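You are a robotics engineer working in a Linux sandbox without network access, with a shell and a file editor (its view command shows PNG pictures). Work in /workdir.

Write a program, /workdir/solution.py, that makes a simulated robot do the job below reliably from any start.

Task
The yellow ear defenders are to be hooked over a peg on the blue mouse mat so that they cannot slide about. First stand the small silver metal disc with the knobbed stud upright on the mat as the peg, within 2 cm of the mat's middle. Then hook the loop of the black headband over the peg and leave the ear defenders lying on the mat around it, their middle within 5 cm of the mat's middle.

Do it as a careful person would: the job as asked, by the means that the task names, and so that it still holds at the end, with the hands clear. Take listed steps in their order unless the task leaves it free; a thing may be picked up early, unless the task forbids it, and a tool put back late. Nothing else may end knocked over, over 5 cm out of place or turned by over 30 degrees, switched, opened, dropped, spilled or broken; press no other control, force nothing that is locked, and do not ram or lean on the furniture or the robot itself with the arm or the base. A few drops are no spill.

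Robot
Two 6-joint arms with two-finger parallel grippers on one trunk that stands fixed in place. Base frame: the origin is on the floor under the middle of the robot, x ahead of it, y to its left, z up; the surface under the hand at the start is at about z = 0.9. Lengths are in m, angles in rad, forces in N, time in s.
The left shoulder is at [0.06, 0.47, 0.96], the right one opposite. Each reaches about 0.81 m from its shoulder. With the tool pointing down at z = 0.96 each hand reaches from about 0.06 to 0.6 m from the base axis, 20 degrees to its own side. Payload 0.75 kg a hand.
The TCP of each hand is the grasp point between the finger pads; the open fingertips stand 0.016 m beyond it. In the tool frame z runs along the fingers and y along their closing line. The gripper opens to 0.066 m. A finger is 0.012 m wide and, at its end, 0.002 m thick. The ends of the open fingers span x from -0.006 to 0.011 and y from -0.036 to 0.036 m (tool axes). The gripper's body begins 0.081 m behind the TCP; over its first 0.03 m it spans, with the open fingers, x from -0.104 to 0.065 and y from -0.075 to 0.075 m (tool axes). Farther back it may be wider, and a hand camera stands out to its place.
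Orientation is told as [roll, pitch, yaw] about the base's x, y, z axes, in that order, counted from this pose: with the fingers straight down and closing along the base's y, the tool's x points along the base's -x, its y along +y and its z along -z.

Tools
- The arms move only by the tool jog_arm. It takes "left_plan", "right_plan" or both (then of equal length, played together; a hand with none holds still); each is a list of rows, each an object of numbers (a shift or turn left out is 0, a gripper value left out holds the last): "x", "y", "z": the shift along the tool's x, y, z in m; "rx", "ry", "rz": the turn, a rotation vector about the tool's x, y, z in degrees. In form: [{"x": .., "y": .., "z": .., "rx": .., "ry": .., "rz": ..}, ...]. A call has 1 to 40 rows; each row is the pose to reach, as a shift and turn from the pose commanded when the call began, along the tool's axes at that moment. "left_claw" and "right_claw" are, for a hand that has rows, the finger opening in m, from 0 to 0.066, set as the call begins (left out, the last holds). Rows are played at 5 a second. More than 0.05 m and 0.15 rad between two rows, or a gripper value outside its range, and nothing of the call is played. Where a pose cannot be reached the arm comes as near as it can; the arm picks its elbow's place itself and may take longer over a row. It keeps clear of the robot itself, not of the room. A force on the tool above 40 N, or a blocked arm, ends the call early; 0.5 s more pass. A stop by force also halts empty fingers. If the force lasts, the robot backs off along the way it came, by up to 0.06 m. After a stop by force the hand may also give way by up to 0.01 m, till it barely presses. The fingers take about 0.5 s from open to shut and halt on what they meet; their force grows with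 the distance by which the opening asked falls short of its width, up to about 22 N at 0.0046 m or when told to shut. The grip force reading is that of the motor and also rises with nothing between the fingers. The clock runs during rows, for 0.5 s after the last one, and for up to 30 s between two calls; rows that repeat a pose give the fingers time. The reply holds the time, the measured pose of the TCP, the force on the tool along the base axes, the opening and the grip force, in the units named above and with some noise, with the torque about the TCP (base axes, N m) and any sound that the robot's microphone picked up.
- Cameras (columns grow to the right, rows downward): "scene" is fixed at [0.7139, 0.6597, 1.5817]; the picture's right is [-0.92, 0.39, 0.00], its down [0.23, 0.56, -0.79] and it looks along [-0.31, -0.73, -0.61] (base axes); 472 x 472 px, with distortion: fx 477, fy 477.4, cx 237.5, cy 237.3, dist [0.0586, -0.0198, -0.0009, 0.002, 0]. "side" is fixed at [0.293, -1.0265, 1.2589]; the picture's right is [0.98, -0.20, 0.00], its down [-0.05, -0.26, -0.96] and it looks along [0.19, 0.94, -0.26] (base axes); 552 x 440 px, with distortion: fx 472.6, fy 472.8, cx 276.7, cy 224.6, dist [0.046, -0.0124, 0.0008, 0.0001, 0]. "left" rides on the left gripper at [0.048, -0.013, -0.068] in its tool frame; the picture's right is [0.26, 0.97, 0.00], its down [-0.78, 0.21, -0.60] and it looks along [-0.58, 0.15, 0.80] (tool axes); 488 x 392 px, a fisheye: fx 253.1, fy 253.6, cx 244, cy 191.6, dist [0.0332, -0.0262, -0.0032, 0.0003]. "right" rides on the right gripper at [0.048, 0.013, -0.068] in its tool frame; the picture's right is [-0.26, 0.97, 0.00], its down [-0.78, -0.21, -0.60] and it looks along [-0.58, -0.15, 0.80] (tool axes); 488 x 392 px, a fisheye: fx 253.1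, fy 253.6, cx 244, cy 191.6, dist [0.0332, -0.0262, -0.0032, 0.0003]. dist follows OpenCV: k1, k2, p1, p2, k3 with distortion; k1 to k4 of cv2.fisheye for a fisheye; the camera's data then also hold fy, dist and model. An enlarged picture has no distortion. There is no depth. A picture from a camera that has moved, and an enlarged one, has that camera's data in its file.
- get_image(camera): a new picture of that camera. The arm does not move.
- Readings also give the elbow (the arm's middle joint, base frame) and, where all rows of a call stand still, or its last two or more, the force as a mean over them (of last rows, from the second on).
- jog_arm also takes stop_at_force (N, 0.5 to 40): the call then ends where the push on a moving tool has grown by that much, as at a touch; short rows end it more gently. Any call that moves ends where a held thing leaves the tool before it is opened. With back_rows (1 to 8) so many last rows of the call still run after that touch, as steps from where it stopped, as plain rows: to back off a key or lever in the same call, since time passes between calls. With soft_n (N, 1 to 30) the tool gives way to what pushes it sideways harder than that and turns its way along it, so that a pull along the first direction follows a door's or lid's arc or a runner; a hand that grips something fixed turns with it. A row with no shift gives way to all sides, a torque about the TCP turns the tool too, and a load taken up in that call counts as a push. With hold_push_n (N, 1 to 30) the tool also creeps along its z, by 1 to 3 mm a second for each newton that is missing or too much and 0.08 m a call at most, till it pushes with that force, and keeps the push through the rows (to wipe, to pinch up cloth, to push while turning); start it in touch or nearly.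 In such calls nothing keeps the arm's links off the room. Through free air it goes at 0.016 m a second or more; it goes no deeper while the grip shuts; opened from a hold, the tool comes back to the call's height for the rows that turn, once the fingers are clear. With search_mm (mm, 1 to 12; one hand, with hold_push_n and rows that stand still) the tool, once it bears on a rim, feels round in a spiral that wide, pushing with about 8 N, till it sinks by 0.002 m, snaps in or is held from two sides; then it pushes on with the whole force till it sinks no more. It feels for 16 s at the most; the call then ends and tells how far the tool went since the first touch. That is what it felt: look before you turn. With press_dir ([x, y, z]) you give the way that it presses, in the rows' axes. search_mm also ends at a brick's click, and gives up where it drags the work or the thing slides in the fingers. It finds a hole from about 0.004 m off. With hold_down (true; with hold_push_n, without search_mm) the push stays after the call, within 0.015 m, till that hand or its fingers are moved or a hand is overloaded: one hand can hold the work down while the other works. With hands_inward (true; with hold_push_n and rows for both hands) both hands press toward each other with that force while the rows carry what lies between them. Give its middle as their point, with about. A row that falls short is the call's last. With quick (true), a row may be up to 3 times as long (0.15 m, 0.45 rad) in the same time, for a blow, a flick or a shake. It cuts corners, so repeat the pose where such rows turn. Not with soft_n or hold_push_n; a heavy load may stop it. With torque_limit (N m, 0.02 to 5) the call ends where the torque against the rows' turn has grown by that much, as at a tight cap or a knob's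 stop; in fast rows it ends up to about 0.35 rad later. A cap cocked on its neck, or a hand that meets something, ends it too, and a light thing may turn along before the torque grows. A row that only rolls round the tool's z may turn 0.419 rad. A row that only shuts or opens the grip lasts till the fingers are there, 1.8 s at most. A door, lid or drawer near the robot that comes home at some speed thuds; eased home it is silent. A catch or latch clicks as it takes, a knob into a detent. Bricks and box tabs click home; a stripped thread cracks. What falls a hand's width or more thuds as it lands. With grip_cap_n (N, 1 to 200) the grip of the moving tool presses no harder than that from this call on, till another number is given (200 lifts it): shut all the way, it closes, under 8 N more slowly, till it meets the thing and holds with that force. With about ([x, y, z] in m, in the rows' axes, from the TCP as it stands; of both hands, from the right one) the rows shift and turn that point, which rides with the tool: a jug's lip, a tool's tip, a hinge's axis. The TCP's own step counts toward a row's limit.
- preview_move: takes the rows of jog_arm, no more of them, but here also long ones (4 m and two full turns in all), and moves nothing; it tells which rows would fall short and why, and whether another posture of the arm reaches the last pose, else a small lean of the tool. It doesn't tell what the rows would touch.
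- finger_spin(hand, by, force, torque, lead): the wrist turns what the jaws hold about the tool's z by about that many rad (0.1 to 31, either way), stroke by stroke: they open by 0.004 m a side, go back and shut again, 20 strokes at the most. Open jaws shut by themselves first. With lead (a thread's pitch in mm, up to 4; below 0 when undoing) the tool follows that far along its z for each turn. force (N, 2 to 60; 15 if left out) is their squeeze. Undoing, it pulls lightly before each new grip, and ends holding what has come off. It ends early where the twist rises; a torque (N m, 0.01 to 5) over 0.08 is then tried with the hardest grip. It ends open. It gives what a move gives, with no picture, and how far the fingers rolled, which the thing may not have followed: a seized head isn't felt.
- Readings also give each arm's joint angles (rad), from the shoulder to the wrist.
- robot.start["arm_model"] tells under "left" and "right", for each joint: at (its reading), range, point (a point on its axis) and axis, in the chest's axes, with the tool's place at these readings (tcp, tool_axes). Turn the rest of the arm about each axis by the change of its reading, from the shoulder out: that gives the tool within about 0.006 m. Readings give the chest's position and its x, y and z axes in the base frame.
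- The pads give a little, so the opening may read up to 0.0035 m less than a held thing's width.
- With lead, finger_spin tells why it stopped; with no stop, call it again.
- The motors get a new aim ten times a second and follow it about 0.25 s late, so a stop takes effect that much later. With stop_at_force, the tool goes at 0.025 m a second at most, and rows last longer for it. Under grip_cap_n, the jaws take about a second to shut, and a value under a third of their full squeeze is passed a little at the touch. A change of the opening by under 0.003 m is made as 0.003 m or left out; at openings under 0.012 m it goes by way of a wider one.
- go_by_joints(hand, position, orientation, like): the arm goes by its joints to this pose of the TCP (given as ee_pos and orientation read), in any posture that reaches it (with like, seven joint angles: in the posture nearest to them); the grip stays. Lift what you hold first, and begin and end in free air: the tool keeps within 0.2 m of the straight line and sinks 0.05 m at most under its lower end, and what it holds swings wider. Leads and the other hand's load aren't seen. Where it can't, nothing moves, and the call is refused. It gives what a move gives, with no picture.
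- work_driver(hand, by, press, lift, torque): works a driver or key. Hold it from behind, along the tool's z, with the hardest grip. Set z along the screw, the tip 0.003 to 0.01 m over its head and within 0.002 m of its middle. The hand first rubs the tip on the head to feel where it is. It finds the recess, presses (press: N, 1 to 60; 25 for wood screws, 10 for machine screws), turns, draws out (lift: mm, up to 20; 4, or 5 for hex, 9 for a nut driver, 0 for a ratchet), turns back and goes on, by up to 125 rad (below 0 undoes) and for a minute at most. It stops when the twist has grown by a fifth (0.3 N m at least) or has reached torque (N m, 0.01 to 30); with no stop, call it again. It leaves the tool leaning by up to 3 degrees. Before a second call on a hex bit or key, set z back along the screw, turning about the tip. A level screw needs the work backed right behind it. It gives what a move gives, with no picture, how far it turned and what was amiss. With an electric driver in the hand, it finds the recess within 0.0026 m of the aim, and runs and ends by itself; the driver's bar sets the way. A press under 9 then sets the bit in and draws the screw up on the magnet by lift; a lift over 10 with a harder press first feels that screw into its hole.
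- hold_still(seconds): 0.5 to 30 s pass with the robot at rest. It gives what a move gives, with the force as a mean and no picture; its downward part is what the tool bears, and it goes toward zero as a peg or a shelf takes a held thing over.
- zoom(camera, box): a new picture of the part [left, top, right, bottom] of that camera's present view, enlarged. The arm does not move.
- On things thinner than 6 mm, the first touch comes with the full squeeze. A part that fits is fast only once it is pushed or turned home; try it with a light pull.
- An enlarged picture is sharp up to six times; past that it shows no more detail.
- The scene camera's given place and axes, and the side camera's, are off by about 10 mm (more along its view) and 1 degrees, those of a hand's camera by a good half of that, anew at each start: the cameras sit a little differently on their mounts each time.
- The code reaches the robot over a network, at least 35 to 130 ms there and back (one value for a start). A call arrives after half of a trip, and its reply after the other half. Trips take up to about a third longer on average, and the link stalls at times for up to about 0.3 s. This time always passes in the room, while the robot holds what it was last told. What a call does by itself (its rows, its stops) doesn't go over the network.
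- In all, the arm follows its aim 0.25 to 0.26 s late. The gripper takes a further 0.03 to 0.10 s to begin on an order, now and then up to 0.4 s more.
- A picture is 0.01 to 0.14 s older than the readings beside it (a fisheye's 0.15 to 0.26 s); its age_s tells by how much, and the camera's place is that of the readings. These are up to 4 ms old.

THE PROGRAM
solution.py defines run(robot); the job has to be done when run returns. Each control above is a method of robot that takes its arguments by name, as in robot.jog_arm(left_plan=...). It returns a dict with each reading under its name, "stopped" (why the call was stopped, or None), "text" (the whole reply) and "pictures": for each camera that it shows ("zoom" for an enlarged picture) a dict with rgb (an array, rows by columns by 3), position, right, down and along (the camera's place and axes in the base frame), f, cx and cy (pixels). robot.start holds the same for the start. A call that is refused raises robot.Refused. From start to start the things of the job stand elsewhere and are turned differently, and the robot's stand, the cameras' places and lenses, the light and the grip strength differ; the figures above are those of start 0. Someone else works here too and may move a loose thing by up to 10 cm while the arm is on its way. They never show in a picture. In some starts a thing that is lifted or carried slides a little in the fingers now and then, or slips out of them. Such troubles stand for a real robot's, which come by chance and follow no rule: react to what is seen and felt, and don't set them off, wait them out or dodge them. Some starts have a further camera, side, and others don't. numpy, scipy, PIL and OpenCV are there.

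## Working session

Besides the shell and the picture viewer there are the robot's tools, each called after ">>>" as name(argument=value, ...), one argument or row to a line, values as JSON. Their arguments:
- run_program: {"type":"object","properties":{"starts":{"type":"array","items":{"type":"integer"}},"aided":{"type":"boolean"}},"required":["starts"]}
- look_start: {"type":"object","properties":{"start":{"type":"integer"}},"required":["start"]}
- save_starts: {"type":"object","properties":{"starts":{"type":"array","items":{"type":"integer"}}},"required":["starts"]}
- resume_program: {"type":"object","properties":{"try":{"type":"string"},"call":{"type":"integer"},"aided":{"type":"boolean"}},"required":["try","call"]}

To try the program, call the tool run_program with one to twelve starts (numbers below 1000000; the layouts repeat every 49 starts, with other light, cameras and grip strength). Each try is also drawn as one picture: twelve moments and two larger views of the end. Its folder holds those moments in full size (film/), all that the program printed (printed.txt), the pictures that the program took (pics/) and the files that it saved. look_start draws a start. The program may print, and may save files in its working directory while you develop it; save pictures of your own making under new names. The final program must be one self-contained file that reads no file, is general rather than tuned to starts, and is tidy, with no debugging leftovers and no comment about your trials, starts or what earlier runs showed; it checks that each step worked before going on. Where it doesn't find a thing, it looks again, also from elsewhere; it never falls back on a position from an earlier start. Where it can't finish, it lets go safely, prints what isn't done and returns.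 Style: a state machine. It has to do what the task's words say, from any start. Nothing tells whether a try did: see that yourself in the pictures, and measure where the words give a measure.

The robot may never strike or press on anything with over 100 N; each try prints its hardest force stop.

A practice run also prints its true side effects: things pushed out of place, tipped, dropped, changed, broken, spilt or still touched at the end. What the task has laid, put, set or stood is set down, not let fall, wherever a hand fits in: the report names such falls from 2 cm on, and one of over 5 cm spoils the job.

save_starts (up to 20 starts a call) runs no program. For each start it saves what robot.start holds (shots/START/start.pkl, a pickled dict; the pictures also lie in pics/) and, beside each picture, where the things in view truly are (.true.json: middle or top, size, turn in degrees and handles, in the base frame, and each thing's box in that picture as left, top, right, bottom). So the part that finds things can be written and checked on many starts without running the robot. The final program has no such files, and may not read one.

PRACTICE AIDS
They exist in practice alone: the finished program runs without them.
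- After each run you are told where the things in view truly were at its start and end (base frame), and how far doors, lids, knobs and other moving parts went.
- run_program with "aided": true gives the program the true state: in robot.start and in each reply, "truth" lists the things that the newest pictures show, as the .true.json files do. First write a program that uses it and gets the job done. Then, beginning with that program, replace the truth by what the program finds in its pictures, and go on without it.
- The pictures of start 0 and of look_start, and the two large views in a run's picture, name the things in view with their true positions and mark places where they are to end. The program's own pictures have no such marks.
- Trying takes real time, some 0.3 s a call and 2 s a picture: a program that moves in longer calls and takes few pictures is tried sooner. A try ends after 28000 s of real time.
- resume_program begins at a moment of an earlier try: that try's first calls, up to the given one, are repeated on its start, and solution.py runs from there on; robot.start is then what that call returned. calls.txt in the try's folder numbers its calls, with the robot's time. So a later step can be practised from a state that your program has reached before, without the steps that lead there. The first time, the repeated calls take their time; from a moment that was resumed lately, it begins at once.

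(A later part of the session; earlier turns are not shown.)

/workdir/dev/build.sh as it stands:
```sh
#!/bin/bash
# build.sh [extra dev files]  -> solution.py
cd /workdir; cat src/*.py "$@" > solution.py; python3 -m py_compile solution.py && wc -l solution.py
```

```bash
cd /workdir && cat src/80_job.py; cat dev/log.py dev/rec.py dev/an.py
```

```text
# ---------------------------------------------------------------- the job

PARKED = (0.1, 0.3, 0.22, 0.26)
OVERVIEWS = [(0.3, 0.35, 0.3, 0.33), (-0.15, 0.34, 0.28, 0.26), (0.6, 0.41, 0.3, 0.45), (0.8, 0.3, 0.22, 0.05),
             (0.1, 0.42, 0.3, 0.45), (0.3, 0.25, 0.22, 0.0)]
NEEDED = {"mat", "ears", "peg"}
MOVED = 0.025
MOST_SETBACKS, MOST_CARRIES = 14, 16
STEPS = {"peg": "stand the peg in the middle of the mat", "ears": "hook the ear defenders over the peg"}


class Job:
    """The state machine. Each state is a method that acts, checks the outcome and gives the next state."""

    def __init__(self, robot):
        self.robot = robot
        readings = dict(robot.start)
        self.arms = [Arm(robot, readings, side) for side in SHOULDERS]
        self.scene = Scene()
        self.things = self.scene.things
        self.first_pictures = dict(robot.start["pictures"])
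        self.near_edge = None
        self.rejected = []
        self.away = set()
        self.looked = set()
        self.undone = list(STEPS)
        self.name = self.carry = self.active = None
        self.holding = self.beaker_checked = False
        self.sag = 0.0
        self.setbacks = self.carries = self.failed_returns = 0

    def run(self):
        state = self.survey
        while state is not None:
            try:
                state = state()
            except (Setback, self.robot.Refused) as trouble:
                print(f"{state.__name__}: {str(trouble)[:120]}")
                self.setbacks += 1
                state = self.recover if self.setbacks < MOST_SETBACKS + 4 else None
        for name in self.undone:
            print("not done:", STEPS[name])
        if not self.undone:
            print("done: the ear defenders lie on the mat, hooked over the peg")

    # ------------------------------------------------------------ helpers

    def park(self, arm):
        if arm not in self.away:
            arm.travel(overlooking(arm.side, *PARKED), self.things)
            self.away.add(arm)

    def use(self, arm):
        """Clears the way for one arm."""
        for other in self.arms:
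            if other is not arm:
                self.park(other)
        self.active = arm
        self.away.discard(arm)

    def fixed_views(self):
        """The fixed cameras' pictures, with the arms masked."""
        cameras = [name for name in self.robot.start["pictures"] if name not in SHOULDERS]
        views = [View(self.first_pictures.pop(name, None) or self.robot.get_image(camera=name)["pictures"][name])
                 for name in cameras]
        for view in views:
            for arm in self.arms:
                view.hide(arm.shape(), shift())
        return views

    def look_at(self, names, arms):
        """Looks from one place after another till one picture shows all the named things. Gives that picture."""
        for distance, roll in ((0.2, 0.0), (0.26, 0.5), (0.16, -0.7)):
            for arm in arms:
                self.use(arm)
                for _ in range(3):
                    target = self.things[names[0]]
                    arm.travel(viewing(arm, target[:3, 3] + [0, 0, 0.02], distance, roll), self.things)
                    view = arm.take_view()
                    missing = [name for name in names if not self.scene.sight(arm, view, name)]
                    if gap(target, self.things[names[0]]) < 0.05:
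                        break
                if not missing:
                    return view
        self.rejected += [(name, self.things.pop(name)) for name in missing]
        raise Setback(f"not seen where expected: {', '.join(missing)}")

    def arms_near(self, name):
        """The arms that can look at a thing, the nearer one first."""
        distances = {arm: np.linalg.norm(spot(self.things[name]) - SHOULDERS[arm.side][:2]) for arm in self.arms}
        return [arm for arm in sorted(self.arms, key=distances.get) if distances[arm] <= max(0.75, min(distances.values()))]

    def check_beaker(self, arm):
        """Looks closely at the beaker, so that the arm can keep clear of it."""
        arm.travel(viewing(arm, self.things["beaker"][:3, 3] + [0, 0, BEAKER_HEIGHT], 0.17), self.things)
        view = arm.take_view()
        view.level(shift())
        self.beaker_checked = self.scene.sight(arm, view, "beaker")

    def carried_tool(self, poses):
        carry = self.carry
        return shift(z=self.sag) @ aloft(carry.load, poses, without(self.things, self.name)) @ carry.grip

    def gripping(self):
        least, most = self.carry.load.widths
        return least < self.carry.arm.opening < most

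    def check_hold(self):
        """Makes sure of the hold, and allows for how the thing now sits in the fingers. Gives the picture."""
        arm, load, grip = self.carry[:3]
        if not self.gripping():
            raise Setback(f"the {self.name} left the fingers")
        view = arm.take_view()
        self.scene.sight_held(arm, view, self.name, grip)
        hanging = grip @ inverse(arm.tool_in(view)) @ self.things[self.name]
        level = turned_about(grip[:3, 3], tipped(hanging)) @ hanging
        self.sag = np.clip((apply(level, load.feet) - apply(hanging, load.feet))[:, 2].max() - 0.006, 0.0, 0.03)
        self.carry = self.carry._replace(grip=inverse(level) @ grip)
        return view

    def aim(self, view):
        """Gives the shift by which the picture shows the goal to be off its believed place."""
        arm, things = self.carry.arm, self.things
        before, mat = goal_place(self.name, things), things["mat"]
        self.scene.sight(arm, view, "mat")
        if self.name == "ears":
            things["peg"] = shift(*spot(things["mat"]) - spot(mat)) @ things["peg"]
            if not self.scene.sight(arm, view, "peg", search=False) and bare_mat_at(masked(view, "peg", things), things["peg"]):
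                raise Setback("the peg is gone from the middle of the mat")
        if gap(before, goal_place(self.name, things)) > MOVED:
            raise Setback("the mat has been moved")
        return goal_place(self.name, things) @ inverse(before)

    # ------------------------------------------------------------ states

    def survey(self):
        """Searches whole pictures, from more and more places, till each thing is found."""
        seen = {name: [] for name in KINDS}
        for overview in OVERVIEWS:
            findings = [survey_view(view, 0.02) for view in self.fixed_views()]
            for arm in self.arms:
                arm.travel(overlooking(arm.side, *overview), self.things)
                self.away.discard(arm)
                findings.append(survey_view(arm.take_view(), arm.tilt_doubt))
            for found in findings:
                for name, ones in found.items():
                    seen[name] += [one for one in ones if not any(
                        name == other == "peg" and gap(one.pose, pose) < 0.04 for other, pose in self.rejected)]
            if all(ones or name in self.things for name, ones in seen.items()):
                break
        self.things.update({name: most_agreed(ones) for name, ones in seen.items() if ones and name not in self.things})
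        if not NEEDED <= self.things.keys():
            self.rejected.clear()
            raise Setback(f"not found: {', '.join(NEEDED - self.things.keys())}")
        if self.near_edge is None:
            self.near_edge = min(apply(self.things[name], points)[:, 0].min() for name, points in (
                ("mat", MAT[0].points), ("peg", LOADS["peg"].feet), ("ears", LOADS["ears"].feet)))
        return self.inspect

    def inspect(self):
        """Looks at the mat, and tells from what lies on it which step is due."""
        things = self.things
        names = ["mat"] + [name for name in ("ears", "peg") if gap(things[name], things["mat"]) < 0.12]
        self.look_at(names, self.arms_near("mat"))
        x, y = spot(inverse(things["ears"]) @ things["peg"])
        hooked = y > 0.005 and np.hypot(x, y - 0.037) < BAND_RADIUS - 0.02
        if gap(things["peg"], things["mat"]) > (0.018 if hooked else 0.011):
            self.undone = ["peg", "ears"]
        else:
            self.undone = [] if hooked and gap(things["ears"], things["mat"]) < 0.046 else ["ears"]
        if not self.undone or self.carries >= MOST_CARRIES:
            return self.finish
        self.name, self.carry = self.undone[0], None
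        self.looked.clear()
        return self.locate

    def locate(self):
        """Looks closely at the thing to be carried, and at what stands next to it."""
        arms = [self.carry.arm] if self.carry else self.arms_near(self.name)
        view = self.look_at([self.name], arms)
        if self.name == "peg" and gap(self.things["ears"], self.things["peg"]) < 0.3:
            self.scene.sight(self.active, view, "ears")
        if "beaker" in self.things and not self.beaker_checked and self.active is self.arms_near("beaker")[0]:
            self.check_beaker(self.active)
        self.looked.add(self.active)
        return self.plan

    def plan(self):
        """Picks the arm, the grip and the way. Where the ear defenders block the peg, they are put aside."""
        self.carry = plan_carry(self.arms, self.name, self.things, self.near_edge, self.name != self.undone[0])
        if self.carry is None and self.name == "peg":
            self.name = "ears"
            self.looked.clear()
            return self.locate
        if self.carry is None:
            raise Setback("no way was found to carry the ear defenders")
        return self.approach if self.carry.arm in self.looked else self.locate

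    def approach(self):
        """Brings the open fingers around the thing, looking again at each stage."""
        arm, load, grip, path, _ = self.carry
        self.use(arm)
        arm.travel(self.things[self.name] @ grip @ shift(z=-STAND_OFF), self.things, load.opening)
        for back in (0.03, 0.0, 0.0):
            if not self.scene.sight(arm, arm.take_view(), self.name, search=back > 0) and back > 0:
                raise Setback(f"the {self.name} was lost from sight")
            thing = self.things[self.name]
            if gap(thing, path[0]) > MOVED or abs(wrap(yaw_of(thing) - yaw_of(path[0]))) > 0.2:
                raise Setback(f"the {self.name} has been moved")
            if np.linalg.norm((thing @ grip - arm.pose)[:3, 3]) > 0.003:
                arm.move(thing @ grip @ shift(z=-back), step=0.012)
        self.carry = self.carry._replace(path=bend(path, self.things[self.name], path[-1]))
        return self.grasp

    def grasp(self):
        """Shuts the fingers: firmly to lift, lightly to drag."""
        arm, load = self.carry[:2]
        self.carries += 1
        self.holding, self.sag, self.failed_returns = True, 0.0, 0
        arm.set_opening(0.0, **({"rows": 4, "grip_cap_n": 200} if load.lift else {"rows": 9, "grip_cap_n": 4}))
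        if not self.gripping():
            raise Setback(f"the fingers missed the {self.name}")
        return self.lift if load.lift else self.drag

    def drag(self):
        """Pulls the ear defenders nearer over the bench; where they come to lie is looked at afterward."""
        arm, _, grip, path, _ = self.carry
        arm.follow(path[1::2] @ grip, touching=True)
        return self.let_go

    def lift(self):
        self.carry.arm.move(self.carried_tool(self.carry.path[0]), step=0.008, within=0.005)
        self.check_hold()
        return self.convey

    def convey(self):
        """Carries the thing along its path. It stops to look just before the headband crosses the peg, and at the end."""
        arm, load, _, path, final = self.carry
        free = stands_free(load, path, without(self.things, self.name), 0.02)
        stops = [len(path) - 1]
        if final and free.any() and not free[-1]:
            stops.insert(0, np.flatnonzero(free)[-1])
        first = 0
        for stop in stops:
            tools = self.carried_tool(path[first:stop + 1])
            arm.follow(np.concatenate([straight(arm.pose, tools[0]), tools[1:]]))
            view = self.check_hold()
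            if final:
                path[stop:] = self.aim(view) @ path[stop:]
            first = stop
        return self.set_down

    def set_down(self):
        """Lowers the thing till it bears on the ground."""
        arm, load, grip, path, _ = self.carry
        arm.move(self.carried_tool(path[-1]), step=0.01)
        arm.move(shift(z=0.008 + self.sag) @ path[-1] @ grip, step=0.008)
        arm.follow(straight(arm.pose, shift(z=-0.002) @ path[-1] @ grip, 0.005), touching=True)
        if arm.pose[2, 3] - (path[-1] @ grip)[2, 3] > 0.012:
            raise Setback(f"the {self.name} did not come down")
        return self.let_go

    def let_go(self):
        """Opens the fingers and draws them straight back."""
        arm, load, grip, _, final = self.carry
        pose = arm.pose @ inverse(grip)
        self.things[self.name] = lying(*spot(pose), yaw_of(pose), floor_under(self.things, apply(pose, load.feet)).mean())
        self.holding = False
        arm.set_opening(load.opening, rows=4 if load.lift else 7)
        self.withdraw()
        self.carry = None
        self.looked.clear()
        return self.inspect if final or self.failed_returns or self.name != self.undone[0] else self.locate

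    def withdraw(self):
        arm = self.active
        if arm is not None and arm.pose[2, 3] < BENCH + 0.075:
            arm.follow(straight(arm.pose, arm.pose @ shift(z=-STAND_OFF), 0.012))

    def recover(self):
        """After a setback: takes a held thing back to a free place, clears the hand and looks anew."""
        if self.holding:
            arm, load, grip, path, _ = self.carry
            arm.call("hold_still", seconds=0.5)
            self.failed_returns += 1
            if not self.gripping() or not load.lift or self.failed_returns > 3:
                return self.let_go
            here = np.argmin(gap(path @ grip, arm.pose))
            free = stands_free(load, path[:here + 1], without(self.things, self.name), 0.015)
            back = np.flatnonzero(np.r_[True, free[1:]])[-1] if self.failed_returns < 3 else here
            self.carry = self.carry._replace(path=path[back:here + 1][::-1].copy(), final=False)
            return self.convey if back < here else self.set_down
        self.withdraw()
        if self.setbacks >= MOST_SETBACKS:
            return self.finish
        return self.inspect if NEEDED <= self.things.keys() else self.survey

    def finish(self):
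        """Takes both hands clear."""
        for arm in self.arms:
            self.park(arm)
        return None


def run(robot):
    Job(robot).run()


_NM = {'mat': 'mouse mat', 'ears': 'ear defenders', 'peg': 'pull-off dolly', 'beaker': 'gravel cup'}
def run(robot):
    r = Recorder(robot); job = Job(r); sc = job.scene
    def wrapm(name):
        f = getattr(job, name)
        def g(*a, **k):
            c = job.carry
            r.mark('state', name, job.name, {n: p.copy() for n, p in job.things.items()}, None if c is None else (c.arm.side, c.grip.copy(), c.path.copy(), c.final), job.sag, _time.process_time())
            return f(*a, **k)
        g.__name__ = name; setattr(job, name, g)
    for n in 'survey inspect locate plan approach grasp drag lift convey set_down let_go recover finish'.split(): wrapm(n)
    f1, f2 = sc.sight, sc.sight_held
    def sight(arm, view, name, search=True):
        before = ({n: p.copy() for n, p in sc.things.items()}, view.pose.copy(), arm.tilt_doubt, view.levelled)
        out = f1(arm, view, name, search)
        r.mark('sight', arm.side, [name], [name] if out else [], {n: p.copy() for n, p in sc.things.items()}, view.pose.copy(), arm.mount.copy(), before, search, arm.tilt.copy(), arm.rise); return out
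    def held(arm, view, name, grip):
        out = f2(arm, view, name, grip)
        r.mark('held', arm.side, name, out, sc.things[name].copy(), view.pose.copy(), arm.mount.copy(), grip.copy()); return out
    sc.sight, sc.sight_held = sight, held
    try: job.run()
    finally: r.save()


import pickle as _pickle, time as _time
class Recorder:
    def __init__(s, robot):
        s._r = robot; s.start = robot.start; s.Refused = robot.Refused; s.log = [('start', dict(robot.start))]; s.truth = {}
        s._see(robot.start)
    def _see(s, rep):
        for t in rep.get('truth', []) or []: s.truth[t['name']] = t
    def mark(s, *tag): s.log.append((tag, {}))
    def __getattr__(s, name):
        f = getattr(s._r, name)
        def g(**kw):
            try: rep = f(**kw)
            except s.Refused as e:
                s.log.append((('refused', name, kw, str(e)), {})); raise
            s.log.append((('call', name, kw), dict(rep))); s._see(rep); return rep
        return g
    def save(s): _pickle.dump(s.log, open('log.pkl', 'wb'))
def tpose(t): return lying(t['centre'][0], t['centre'][1], t['yaw'] * DEG, t['foot_top_z'][0])
import os; os.chdir('/workdir')
from common import *
NM={'mat':'mouse mat','ears':'ear defenders','peg':'pull-off dolly','beaker':'gravel cup'}
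def err(n,p,T):
    if NM[n] not in T: return n+'?'
    t=T[NM[n]]; d=(spot(p)-t['centre'][:2])*1000; dy=wrap(yaw_of(p)-t['yaw']*DEG)/DEG
    if n=='mat': dy=(dy+90)%180-90
    return '%s(%.0f,%.0f%s)'%(n,*d,'' if n in('peg','beaker') else ',%.0fd'%dy)
def story(run,verbose=True):
    T={}; k=0; pics=[]
    for tag,r in walk(run):
        T.update(r['T'])
        if tag[0]=='call':
            k+=1
            if r['pictures']: pics.append((k,list(r['pictures'].values())[0]))
            if tag[1]=='jog_arm' and r.get('stopped'): print('   call',k,'STOP',r['stopped'])
        if tag[0]=='refused': print('   REFUSED',tag[3])
        if not verbose: continue
        if tag[0]=='state':
            extra=''
            if tag[1]=='inspect' : extra=' '.join(err(n,p,T) for n,p in tag[3].items())
            if tag[1]=='approach':
                g=tag[4][1]; extra='%s phi %.0f lean %.0f tw %.0f final %s'%(tag[4][0],np.degrees(np.arctan2(g[0,3],g[1,3]-0.037)),np.degrees(np.arcsin(abs(g[2,0]))),np.degrees(np.arcsin(abs(g[2,1]))),tag[4][3])
            if tag[1] in('convey','set_down'): extra='sag %.0f'%(tag[5]*1000)
            if tag[1]=='let_go': extra='true low %s'%T[NM[tag[2]]]['foot_top_z'][0] if T else ''
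            print('c%d t%.0f cpu%.0f'%(k,r['time'],tag[6]),tag[1].upper(),tag[2],extra)
        if tag[0]=='sight': print('     c%d'%k,tag[1][0],' '.join(err(n,tag[4][n],T) if n in tag[3] else n+' NOT SEEN' for n in tag[2]),'tilt',np.round(tag[9]/DEG,1),'rise %.0f'%(tag[10]*1000))
        if tag[0]=='held':
            t=T.get(NM[tag[2]]); p=tag[4]; sh=np.vstack([q.points for q in SHAPES[tag[2]]])
            print('     c%d held'%k,tag[3],err(tag[2],p,T),'tilt %.0f/%s'%(np.linalg.norm(tipped(p))/DEG,t and t['tilt']),'low %.0f/%.0f'%((apply(p,sh)[:,2].min()-.9)*1000,(t['foot_top_z'][0]-.9)*1000 if t else 0),'w',r[tag[1]+'_grip_width'])
    return pics
def overlay(run,calls,out='pics/t.png',cols=3):
    ims=[];lab=[];k=0;pic=None;cur=None
    for tag,r in walk(run):
        if tag[0]=='call':
            k+=1
            if r['pictures']:
                pic=list(r['pictures'].values())[0]
                if k in calls: cur=bgr(pic); ims.append(cur); lab.append(k)
        if k in calls and tag[0] in('sight','held'):
            v=View(pic); v.pose=tag[5]
            th={n:tag[4][n] for n in tag[2]} if tag[0]=='sight' else {tag[2]:tag[4]}
            for n,p in th.items():
                e=outline(v,SHAPES[n],p,4); ok=n in tag[3] if tag[0]=='sight' else tag[3]
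                dots(cur,v.pixels(e.points,p),(0,255,0) if ok else (0,0,255),r=1)
    tile(ims,cols,out,labels=lab)
if __name__=='__main__':
    if len(sys.argv)>2: overlay(sys.argv[1],list(map(int,sys.argv[2:])))
    else: story(sys.argv[1])
```

```bash
cd /workdir && dev/build.sh && python3 dev/an.py 014_start23; python3 dev/an.py 014_start13 | head -70
```

```text
1515 solution.pyTraceback (most recent call last):
  File "/workdir/dev/an.py", line 49, in <module>
    else: story(sys.argv[1])
          ~~~~~^^^^^^^^^^^^^
  File "/workdir/dev/an.py", line 11, in story
    for tag,r in walk(run):
                 ~~~~^^^^^
  File "/workdir/dev/common.py", line 21, in walk
    L=pickle.load(open(run+'/log.pkl','rb')); last={}
                  ~~~~^^^^^^^^^^^^^^^^^^^^^
FileNotFoundError: [Errno 2] No such file or directory: '014_start23/log.pkl'
Traceback (most recent call last):
  File "/workdir/dev/an.py", line 49, in <module>
    else: story(sys.argv[1])
          ~~~~~^^^^^^^^^^^^^
  File "/workdir/dev/an.py", line 11, in story
    for tag,r in walk(run):
                 ~~~~^^^^^
  File "/workdir/dev/common.py", line 21, in walk
    L=pickle.load(open(run+'/log.pkl','rb')); last={}
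                  ~~~~^^^^^^^^^^^^^^^^^^^^^
FileNotFoundError: [Errno 2] No such file or directory: '014_start13/log.pkl'
```

>>> run_program(
  starts=[24,25,26,27,28,29,30,32,33,36,37,38],
)

```text
start 24: the program ran to its end; ended at 106 s after 60 calls; force stops 0; side effects: none; picture: runs/015_start24/film.png
truly, at the start (base frame, m): pull-off dolly middle [0.256, -0.259, 0.922], turned -23.0 degrees; mouse mat middle [0.552, -0.226, 0.902], turned 26.0 degrees; ear defenders middle [0.333, 0.087, 0.941], turned 20.0 degrees; gravel cup middle [0.45, 0.272, 0.955], turned 0.0 degrees; computer mouse middle [0.55, -0.5, 0.919], turned -90.0 degrees; ink pad middle [0.41, 0.7, 0.908], turned -90.0 degrees; rubber stamp middle [0.37, 0.85, 0.939], turned -90.0 degrees
truly, at the end (base frame, m): pull-off dolly middle [0.551, -0.225, 0.926], turned -38.0 degrees; mouse mat middle [0.552, -0.226, 0.902], turned 26.0 degrees; ear defenders middle [0.543, -0.252, 0.945], turned -31.0 degrees; gravel cup middle [0.45, 0.272, 0.955], turned 0.0 degrees; computer mouse middle [0.55, -0.5, 0.919], turned -90.0 degrees; ink pad middle [0.41, 0.7, 0.908], turned -90.0 degrees
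truly, parts that move: analyser bench front third drawer slides from 0 (shut) to 380 (open) mm: 0 at the start, 0 to 0 on the way, 0 at the end; particle analyser catch drawer slides from 0 (shut) to 220 (open) mm: 0 at the start, 0 to 0 on the way, 0 at the end; analyser bench front second drawer slides from 0 (shut) to 380 (open) mm: 0 at the start, 0 to 0 on the way, 0 at the end
done: the ear defenders lie on the mat, hooked over the peg

start 25: the program ran to its end; ended at 112 s after 62 calls; force stops 0; side effects: none; picture: runs/015_start25/film.png
truly, at the start (base frame, m): pull-off dolly middle [0.291, -0.017, 0.922], turned -26.0 degrees; mouse mat middle [0.589, -0.133, 0.902], turned 144.0 degrees; ear defenders middle [0.383, 0.139, 0.941], turned -119.0 degrees; gravel cup middle [0.45, 0.364, 0.955], turned 0.0 degrees; analyser bench front second drawer middle [0.419, 0.29, 0.768], slid to 0.0 (shut 0.0, open 0.38); analyser bench front third drawer middle [0.419, -0.39, 0.768], slid to 0.0 (shut 0.0, open 0.38)
truly, at the end (base frame, m): pull-off dolly middle [0.591, -0.131, 0.926], turned -54.0 degrees; mouse mat middle [0.589, -0.133, 0.902], turned 144.0 degrees; ear defenders middle [0.573, -0.111, 0.945], turned -124.0 degrees; gravel cup middle [0.45, 0.364, 0.955], turned 0.0 degrees; ink pad middle [0.41, 0.5, 0.908], turned -90.0 degrees; rubber stamp middle [0.37, 0.65, 0.939], turned -90.0 degrees; computer mouse middle [0.55, -0.7, 0.919], turned -90.0 degrees
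truly, parts that move: analyser bench front second drawer slides from 0 (shut) to 380 (open) mm: 0 at the start, 0 to 0 on the way, 0 at the end; analyser bench front third drawer slides from 0 (shut) to 380 (open) mm: 0 at the start, 0 to 0 on the way, 0 at the end
done: the ear defenders lie on the mat, hooked over the peg

start 26: the program ran to its end; ended at 171 s after 98 calls; force stops 0; side effects: none; picture: runs/015_start26/film.png
truly, at the start (base frame, m): pull-off dolly middle [0.346, -0.184, 0.922], turned -83.0 degrees; mouse mat middle [0.587, -0.277, 0.902], turned -66.0 degrees; ear defenders middle [0.336, 0.085, 0.941], turned -5.0 degrees; computer mouse middle [0.6, -0.5, 0.919], turned -90.0 degrees; gravel cup middle [0.5, 0.286, 0.955], turned 0.0 degrees; analyser bench front third drawer middle [0.469, -0.19, 0.768], slid to 0.0 (shut 0.0, open 0.38)
truly, at the end (base frame, m): pull-off dolly middle [0.587, -0.276, 0.926], turned -101.0 degrees; mouse mat middle [0.587, -0.277, 0.902], turned -66.0 degrees; ear defenders middle [0.595, -0.3, 0.945], turned -2.0 degrees; gravel cup middle [0.5, 0.286, 0.955], turned 0.0 degrees; computer mouse middle [0.6, -0.5, 0.919], turned -90.0 degrees
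truly, parts that move: analyser bench front third drawer slides from 0 (shut) to 380 (open) mm: 0 at the start, 0 to 0 on the way, 0 at the end; analyser bench front second drawer slides from 0 (shut) to 380 (open) mm: 0 at the start, 0 to 0 on the way, 0 at the end; particle analyser catch drawer slides from 0 (shut) to 220 (open) mm: 0 at the start, 0 to 0 on the way, 0 at the end
convey: stopped in row 11 (right hand): the held thing left the tool; the commanded pose is now the measured one
approach: the peg has been moved
done: the ear defenders lie on the mat, hooked over the peg

start 27: the program ran to its end; ended at 144 s after 77 calls; force stops 0; side effects: none; picture: runs/015_start27/film.png
truly, at the start (base frame, m): pull-off dolly middle [0.352, -0.015, 0.922], turned 64.0 degrees; mouse mat middle [0.574, -0.176, 0.902], turned 98.0 degrees; ear defenders middle [0.49, 0.208, 0.941], turned -131.0 degrees; analyser bench front third drawer middle [0.469, -0.19, 0.768], slid to 0.0 (shut 0.0, open 0.38)
truly, at the end (base frame, m): pull-off dolly middle [0.574, -0.175, 0.926], turned 49.0 degrees; mouse mat middle [0.574, -0.176, 0.902], turned 98.0 degrees; ear defenders middle [0.562, -0.144, 0.945], turned -163.0 degrees; gravel cup middle [0.5, 0.454, 0.955], turned 0.0 degrees; computer mouse middle [0.6, -0.5, 0.919], turned -90.0 degrees; ink pad middle [0.46, 0.7, 0.908], turned -90.0 degrees
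truly, parts that move: analyser bench front third drawer slides from 0 (shut) to 380 (open) mm: 0 at the start, 0 to 0 on the way, 0 at the end; analyser bench front second drawer slides from 0 (shut) to 380 (open) mm: 0 at the start, 0 to 0 on the way, 0 at the end; particle analyser catch drawer slides from 0 (shut) to 220 (open) mm: 0 at the start, 0 to 0 on the way, 0 at the end
convey: stopped in row 20 (left hand): the held thing left the tool; the commanded pose is now the measured one
done: the ear defenders lie on the mat, hooked over the peg

start 28: the program ran to its end; ended at 152 s after 84 calls; force stops 0; side effects: none; picture: runs/015_start28/film.png
truly, at the start (base frame, m): pull-off dolly middle [0.422, -0.105, 0.922], turned 18.0 degrees; mouse mat middle [0.697, -0.24, 0.902], turned 72.0 degrees; ear defenders middle [0.548, 0.101, 0.941], turned 128.0 degrees; analyser bench front third drawer middle [0.419, -0.29, 0.768], slid to 0.0 (shut 0.0, open 0.38); gravel cup middle [0.624, 0.27, 0.955], turned 0.0 degrees
truly, at the end (base frame, m): pull-off dolly middle [0.687, -0.248, 0.926], turned 18.0 degrees; mouse mat middle [0.696, -0.24, 0.902], turned 72.0 degrees; ear defenders middle [0.7, -0.22, 0.945], turned 163.0 degrees; ink pad middle [0.41, 0.6, 0.908], turned -90.0 degrees; computer mouse middle [0.55, -0.6, 0.919], turned -90.0 degrees; gravel cup middle [0.624, 0.27, 0.955], turned 0.0 degrees; analyser bench front second drawer middle [0.419, 0.39, 0.768], slid to 0.0 (shut 0.0, open 0.38); analyser bench front third drawer middle [0.419, -0.29, 0.768], slid to 0.0 (shut 0.0, open 0.38)
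truly, parts that move: analyser bench front third drawer slides from 0 (shut) to 380 (open) mm: 0 at the start, 0 to 0 on the way, 0 at the end; analyser bench front second drawer slides from 0 (shut) to 380 (open) mm: 0 at the start, 0 to 0 on the way, 0 at the end; particle analyser catch drawer slides from 0 (shut) to 220 (open) mm: 0 at the start, 0 to 0 on the way, 0 at the end
approach: the peg has been moved
done: the ear defenders lie on the mat, hooked over the peg

start 29: the program ran to its end; ended at 151 s after 83 calls; force stops 0; side effects: none; picture: runs/015_start29/film.png
truly, at the start (base frame, m): pull-off dolly middle [0.384, -0.118, 0.922], turned 0.0 degrees; mouse mat middle [0.557, -0.195, 0.902], turned -74.0 degrees; ear defenders middle [0.523, 0.212, 0.941], turned 57.0 degrees; analyser bench front third drawer middle [0.419, -0.24, 0.768], slid to 0.0 (shut 0.0, open 0.38); gravel cup middle [0.45, 0.426, 0.955], turned 0.0 degrees
truly, at the end (base frame, m): pull-off dolly middle [0.558, -0.194, 0.926], turned -16.0 degrees; mouse mat middle [0.557, -0.195, 0.902], turned -74.0 degrees; ear defenders middle [0.579, -0.212, 0.945], turned 45.0 degrees; gravel cup middle [0.45, 0.426, 0.955], turned 0.0 degrees; computer mouse middle [0.55, -0.55, 0.919], turned -90.0 degrees
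truly, parts that move: analyser bench front third drawer slides from 0 (shut) to 380 (open) mm: 0 at the start, 0 to 0 on the way, 0 at the end
approach: the peg has been moved
done: the ear defenders lie on the mat, hooked over the peg

start 30: the program ran to its end; ended at 147 s after 78 calls; force stops 0; side effects: none; picture: runs/015_start30/film.png
truly, at the start (base frame, m): pull-off dolly middle [0.29, -0.125, 0.922], turned 56.0 degrees; mouse mat middle [0.521, -0.057, 0.902], turned -80.0 degrees; ear defenders middle [0.413, 0.267, 0.941], turned -61.0 degrees; analyser bench front third drawer middle [0.419, -0.24, 0.768], slid to 0.0 (shut 0.0, open 0.38); gravel cup middle [0.45, 0.437, 0.955], turned 0.0 degrees
truly, at the end (base frame, m): pull-off dolly middle [0.521, -0.056, 0.926], turned 40.0 degrees; mouse mat middle [0.521, -0.057, 0.902], turned -80.0 degrees; ear defenders middle [0.548, -0.045, 0.945], turned 119.0 degrees; gravel cup middle [0.45, 0.437, 0.955], turned 0.0 degrees; computer mouse middle [0.55, -0.55, 0.919], turned -90.0 degrees
truly, parts that move: analyser bench front third drawer slides from 0 (shut) to 380 (open) mm: 0 at the start, 0 to 0 on the way, 0 at the end; analyser bench front second drawer slides from 0 (shut) to 380 (open) mm: 0 at the start, 0 to 0 on the way, 0 at the end
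convey: stopped in row 26 (left hand): the held thing left the tool; the commanded pose is now the measured one
done: the ear defenders lie on the mat, hooked over the peg

start 32: the program ran to its end; ended at 148 s after 81 calls; force stops 0; side effects: none; picture: runs/015_start32/film.png
truly, at the start (base frame, m): pull-off dolly middle [0.298, -0.196, 0.922], turned 113.0 degrees; mouse mat middle [0.528, -0.068, 0.902], turned 1.0 degrees; ear defenders middle [0.546, 0.134, 0.941], turned 78.0 degrees; gravel cup middle [0.45, 0.346, 0.955], turned 0.0 degrees; analyser bench front third drawer middle [0.419, -0.14, 0.768], slid to 0.0 (shut 0.0, open 0.38); computer mouse middle [0.55, -0.45, 0.919], turned -90.0 degrees
truly, at the end (base frame, m): pull-off dolly middle [0.53, -0.069, 0.926], turned 114.0 degrees; mouse mat middle [0.528, -0.068, 0.902], turned 1.0 degrees; ear defenders middle [0.56, -0.056, 0.945], turned 120.0 degrees; gravel cup middle [0.45, 0.346, 0.955], turned 0.0 degrees; computer mouse middle [0.55, -0.45, 0.919], turned -90.0 degrees; ink pad middle [0.41, 0.75, 0.908], turned -90.0 degrees; analyser bench front second drawer middle [0.419, 0.54, 0.768], slid to 0.0 (shut 0.0, open 0.38)
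truly, parts that move: analyser bench front third drawer slides from 0 (shut) to 380 (open) mm: 0 at the start, 0 to 0 on the way, 0 at the end; analyser bench front second drawer slides from 0 (shut) to 380 (open) mm: 0 at the start, 0 to 0 on the way, 0 at the end
done: the ear defenders lie on the mat, hooked over the peg

start 33: the program ran to its end; ended at 120 s after 67 calls; force stops 0; side effects: none; picture: runs/015_start33/film.png
truly, at the start (base frame, m): pull-off dolly middle [0.324, -0.204, 0.922], turned -65.0 degrees; mouse mat middle [0.608, -0.228, 0.902], turned 96.0 degrees; ear defenders middle [0.377, 0.041, 0.941], turned -157.0 degrees; gravel cup middle [0.5, 0.282, 0.955], turned 0.0 degrees; analyser bench front third drawer middle [0.469, -0.14, 0.768], slid to 0.0 (shut 0.0, open 0.38)
truly, at the end (base frame, m): pull-off dolly middle [0.609, -0.228, 0.926], turned -74.0 degrees; mouse mat middle [0.608, -0.228, 0.902], turned 96.0 degrees; ear defenders middle [0.608, -0.198, 0.945], turned -175.0 degrees; gravel cup middle [0.5, 0.282, 0.955], turned 0.0 degrees; computer mouse middle [0.6, -0.45, 0.919], turned -90.0 degrees; ink pad middle [0.46, 0.75, 0.908], turned -90.0 degrees; analyser bench front second drawer middle [0.469, 0.54, 0.768], slid to 0.0 (shut 0.0, open 0.38)
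truly, parts that move: analyser bench front third drawer slides from 0 (shut) to 380 (open) mm: 0 at the start, 0 to 0 on the way, 0 at the end; analyser bench front second drawer slides from 0 (shut) to 380 (open) mm: 0 at the start, 0 to 0 on the way, 0 at the end; particle analyser catch drawer slides from 0 (shut) to 220 (open) mm: 0 at the start, 0 to 0 on the way, 0 at the end
approach: the peg has been moved
done: the ear defenders lie on the mat, hooked over the peg

start 36: the program ran to its end; ended at 150 s after 77 calls; force stops 0; side effects: none; picture: runs/015_start36/film.png
truly, at the start (base frame, m): pull-off dolly middle [0.272, -0.03, 0.922], turned -133.0 degrees; mouse mat middle [0.56, -0.127, 0.902], turned -164.0 degrees; ear defenders middle [0.475, 0.301, 0.941], turned -14.0 degrees; analyser bench front third drawer middle [0.419, -0.14, 0.768], slid to 0.0 (shut 0.0, open 0.38)
truly, at the end (base frame, m): pull-off dolly middle [0.562, -0.126, 0.926], turned -148.0 degrees; mouse mat middle [0.56, -0.127, 0.902], turned -164.0 degrees; ear defenders middle [0.593, -0.116, 0.945], turned 106.0 degrees; gravel cup middle [0.45, 0.507, 0.955], turned 0.0 degrees; computer mouse middle [0.55, -0.45, 0.919], turned -90.0 degrees
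truly, parts that move: analyser bench front third drawer slides from 0 (shut) to 380 (open) mm: 0 at the start, 0 to 0 on the way, 0 at the end; analyser bench front second drawer slides from 0 (shut) to 380 (open) mm: 0 at the start, 0 to 0 on the way, 0 at the end; particle analyser catch drawer slides from 0 (shut) to 220 (open) mm: 0 at the start, 0 to 0 on the way, 0 at the end
done: the ear defenders lie on the mat, hooked over the peg

start 37: the program ran to its end; ended at 177 s after 105 calls; force stops 0; side effects: none; picture: runs/015_start37/film.png
truly, at the start (base frame, m): pull-off dolly middle [0.307, 0.001, 0.922], turned 88.0 degrees; mouse mat middle [0.583, -0.121, 0.902], turned -6.0 degrees; ear defenders middle [0.54, 0.19, 0.941], turned -63.0 degrees; analyser bench front third drawer middle [0.419, -0.19, 0.768], slid to 0.0 (shut 0.0, open 0.38); gravel cup middle [0.45, 0.458, 0.955], turned 0.0 degrees
truly, at the end (base frame, m): pull-off dolly middle [0.584, -0.119, 0.926], turned 70.0 degrees; mouse mat middle [0.583, -0.121, 0.902], turned -6.0 degrees; ear defenders middle [0.559, -0.103, 0.945], turned -117.0 degrees; gravel cup middle [0.45, 0.458, 0.955], turned 0.0 degrees; computer mouse middle [0.55, -0.5, 0.919], turned -90.0 degrees; ink pad middle [0.41, 0.7, 0.908], turned -90.0 degrees
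truly, parts that move: analyser bench front third drawer slides from 0 (shut) to 380 (open) mm: 0 at the start, 0 to 0 on the way, 0 at the end; analyser bench front second drawer slides from 0 (shut) to 380 (open) mm: 0 at the start, 0 to 0 on the way, 0 at the end; particle analyser catch drawer slides from 0 (shut) to 220 (open) mm: 0 at the start, 0 to 0 on the way, 0 at the end
approach: the peg has been moved
convey: stopped in row 11 (right hand): the held thing left the tool; the commanded pose is now the measured one
done: the ear defenders lie on the mat, hooked over the peg

start 38: the program ran to its end; ended at 201 s after 114 calls; force stops 0; side effects: none; picture: runs/015_start38/film.png
truly, at the start (base frame, m): pull-off dolly middle [0.463, 0.062, 0.922], turned 85.0 degrees; mouse mat middle [0.601, -0.217, 0.902], turned 48.0 degrees; ear defenders middle [0.632, 0.198, 0.941], turned 96.0 degrees; ink pad middle [0.41, 0.75, 0.908], turned -90.0 degrees; rubber stamp middle [0.37, 0.9, 0.939], turned -90.0 degrees; analyser bench front third drawer middle [0.419, -0.14, 0.768], slid to 0.0 (shut 0.0, open 0.38); computer mouse middle [0.55, -0.45, 0.919], turned -90.0 degrees; gravel cup middle [0.622, 0.42, 0.955], turned 0.0 degrees; index card middle [0.35, 1.1, 0.901], turned -86.0 degrees
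truly, at the end (base frame, m): pull-off dolly middle [0.602, -0.211, 0.926], turned 69.0 degrees; mouse mat middle [0.601, -0.217, 0.902], turned 48.0 degrees; ear defenders middle [0.639, -0.199, 0.945], turned 108.0 degrees; computer mouse middle [0.55, -0.45, 0.919], turned -90.0 degrees; gravel cup middle [0.622, 0.42, 0.955], turned 0.0 degrees; ink pad middle [0.41, 0.75, 0.908], turned -90.0 degrees; analyser bench front second drawer middle [0.419, 0.54, 0.768], slid to 0.0 (shut 0.0, open 0.38)
truly, parts that move: analyser bench front third drawer slides from 0 (shut) to 380 (open) mm: 0 at the start, 0 to 0 on the way, 0 at the end; particle analyser catch drawer slides from 0 (shut) to 220 (open) mm: 0 at the start, 0 to 0 on the way, 0 at the end; analyser bench front second drawer slides from 0 (shut) to 380 (open) mm: 0 at the start, 0 to 0 on the way, 0 at the end
convey: stopped in row 8 (right hand): the held thing left the tool; the commanded pose is now the measured one
lift: stopped in row 4 (right hand): the held thing left the tool; the commanded pose is now the measured one
done: the ear defenders lie on the mat, hooked over the peg
```

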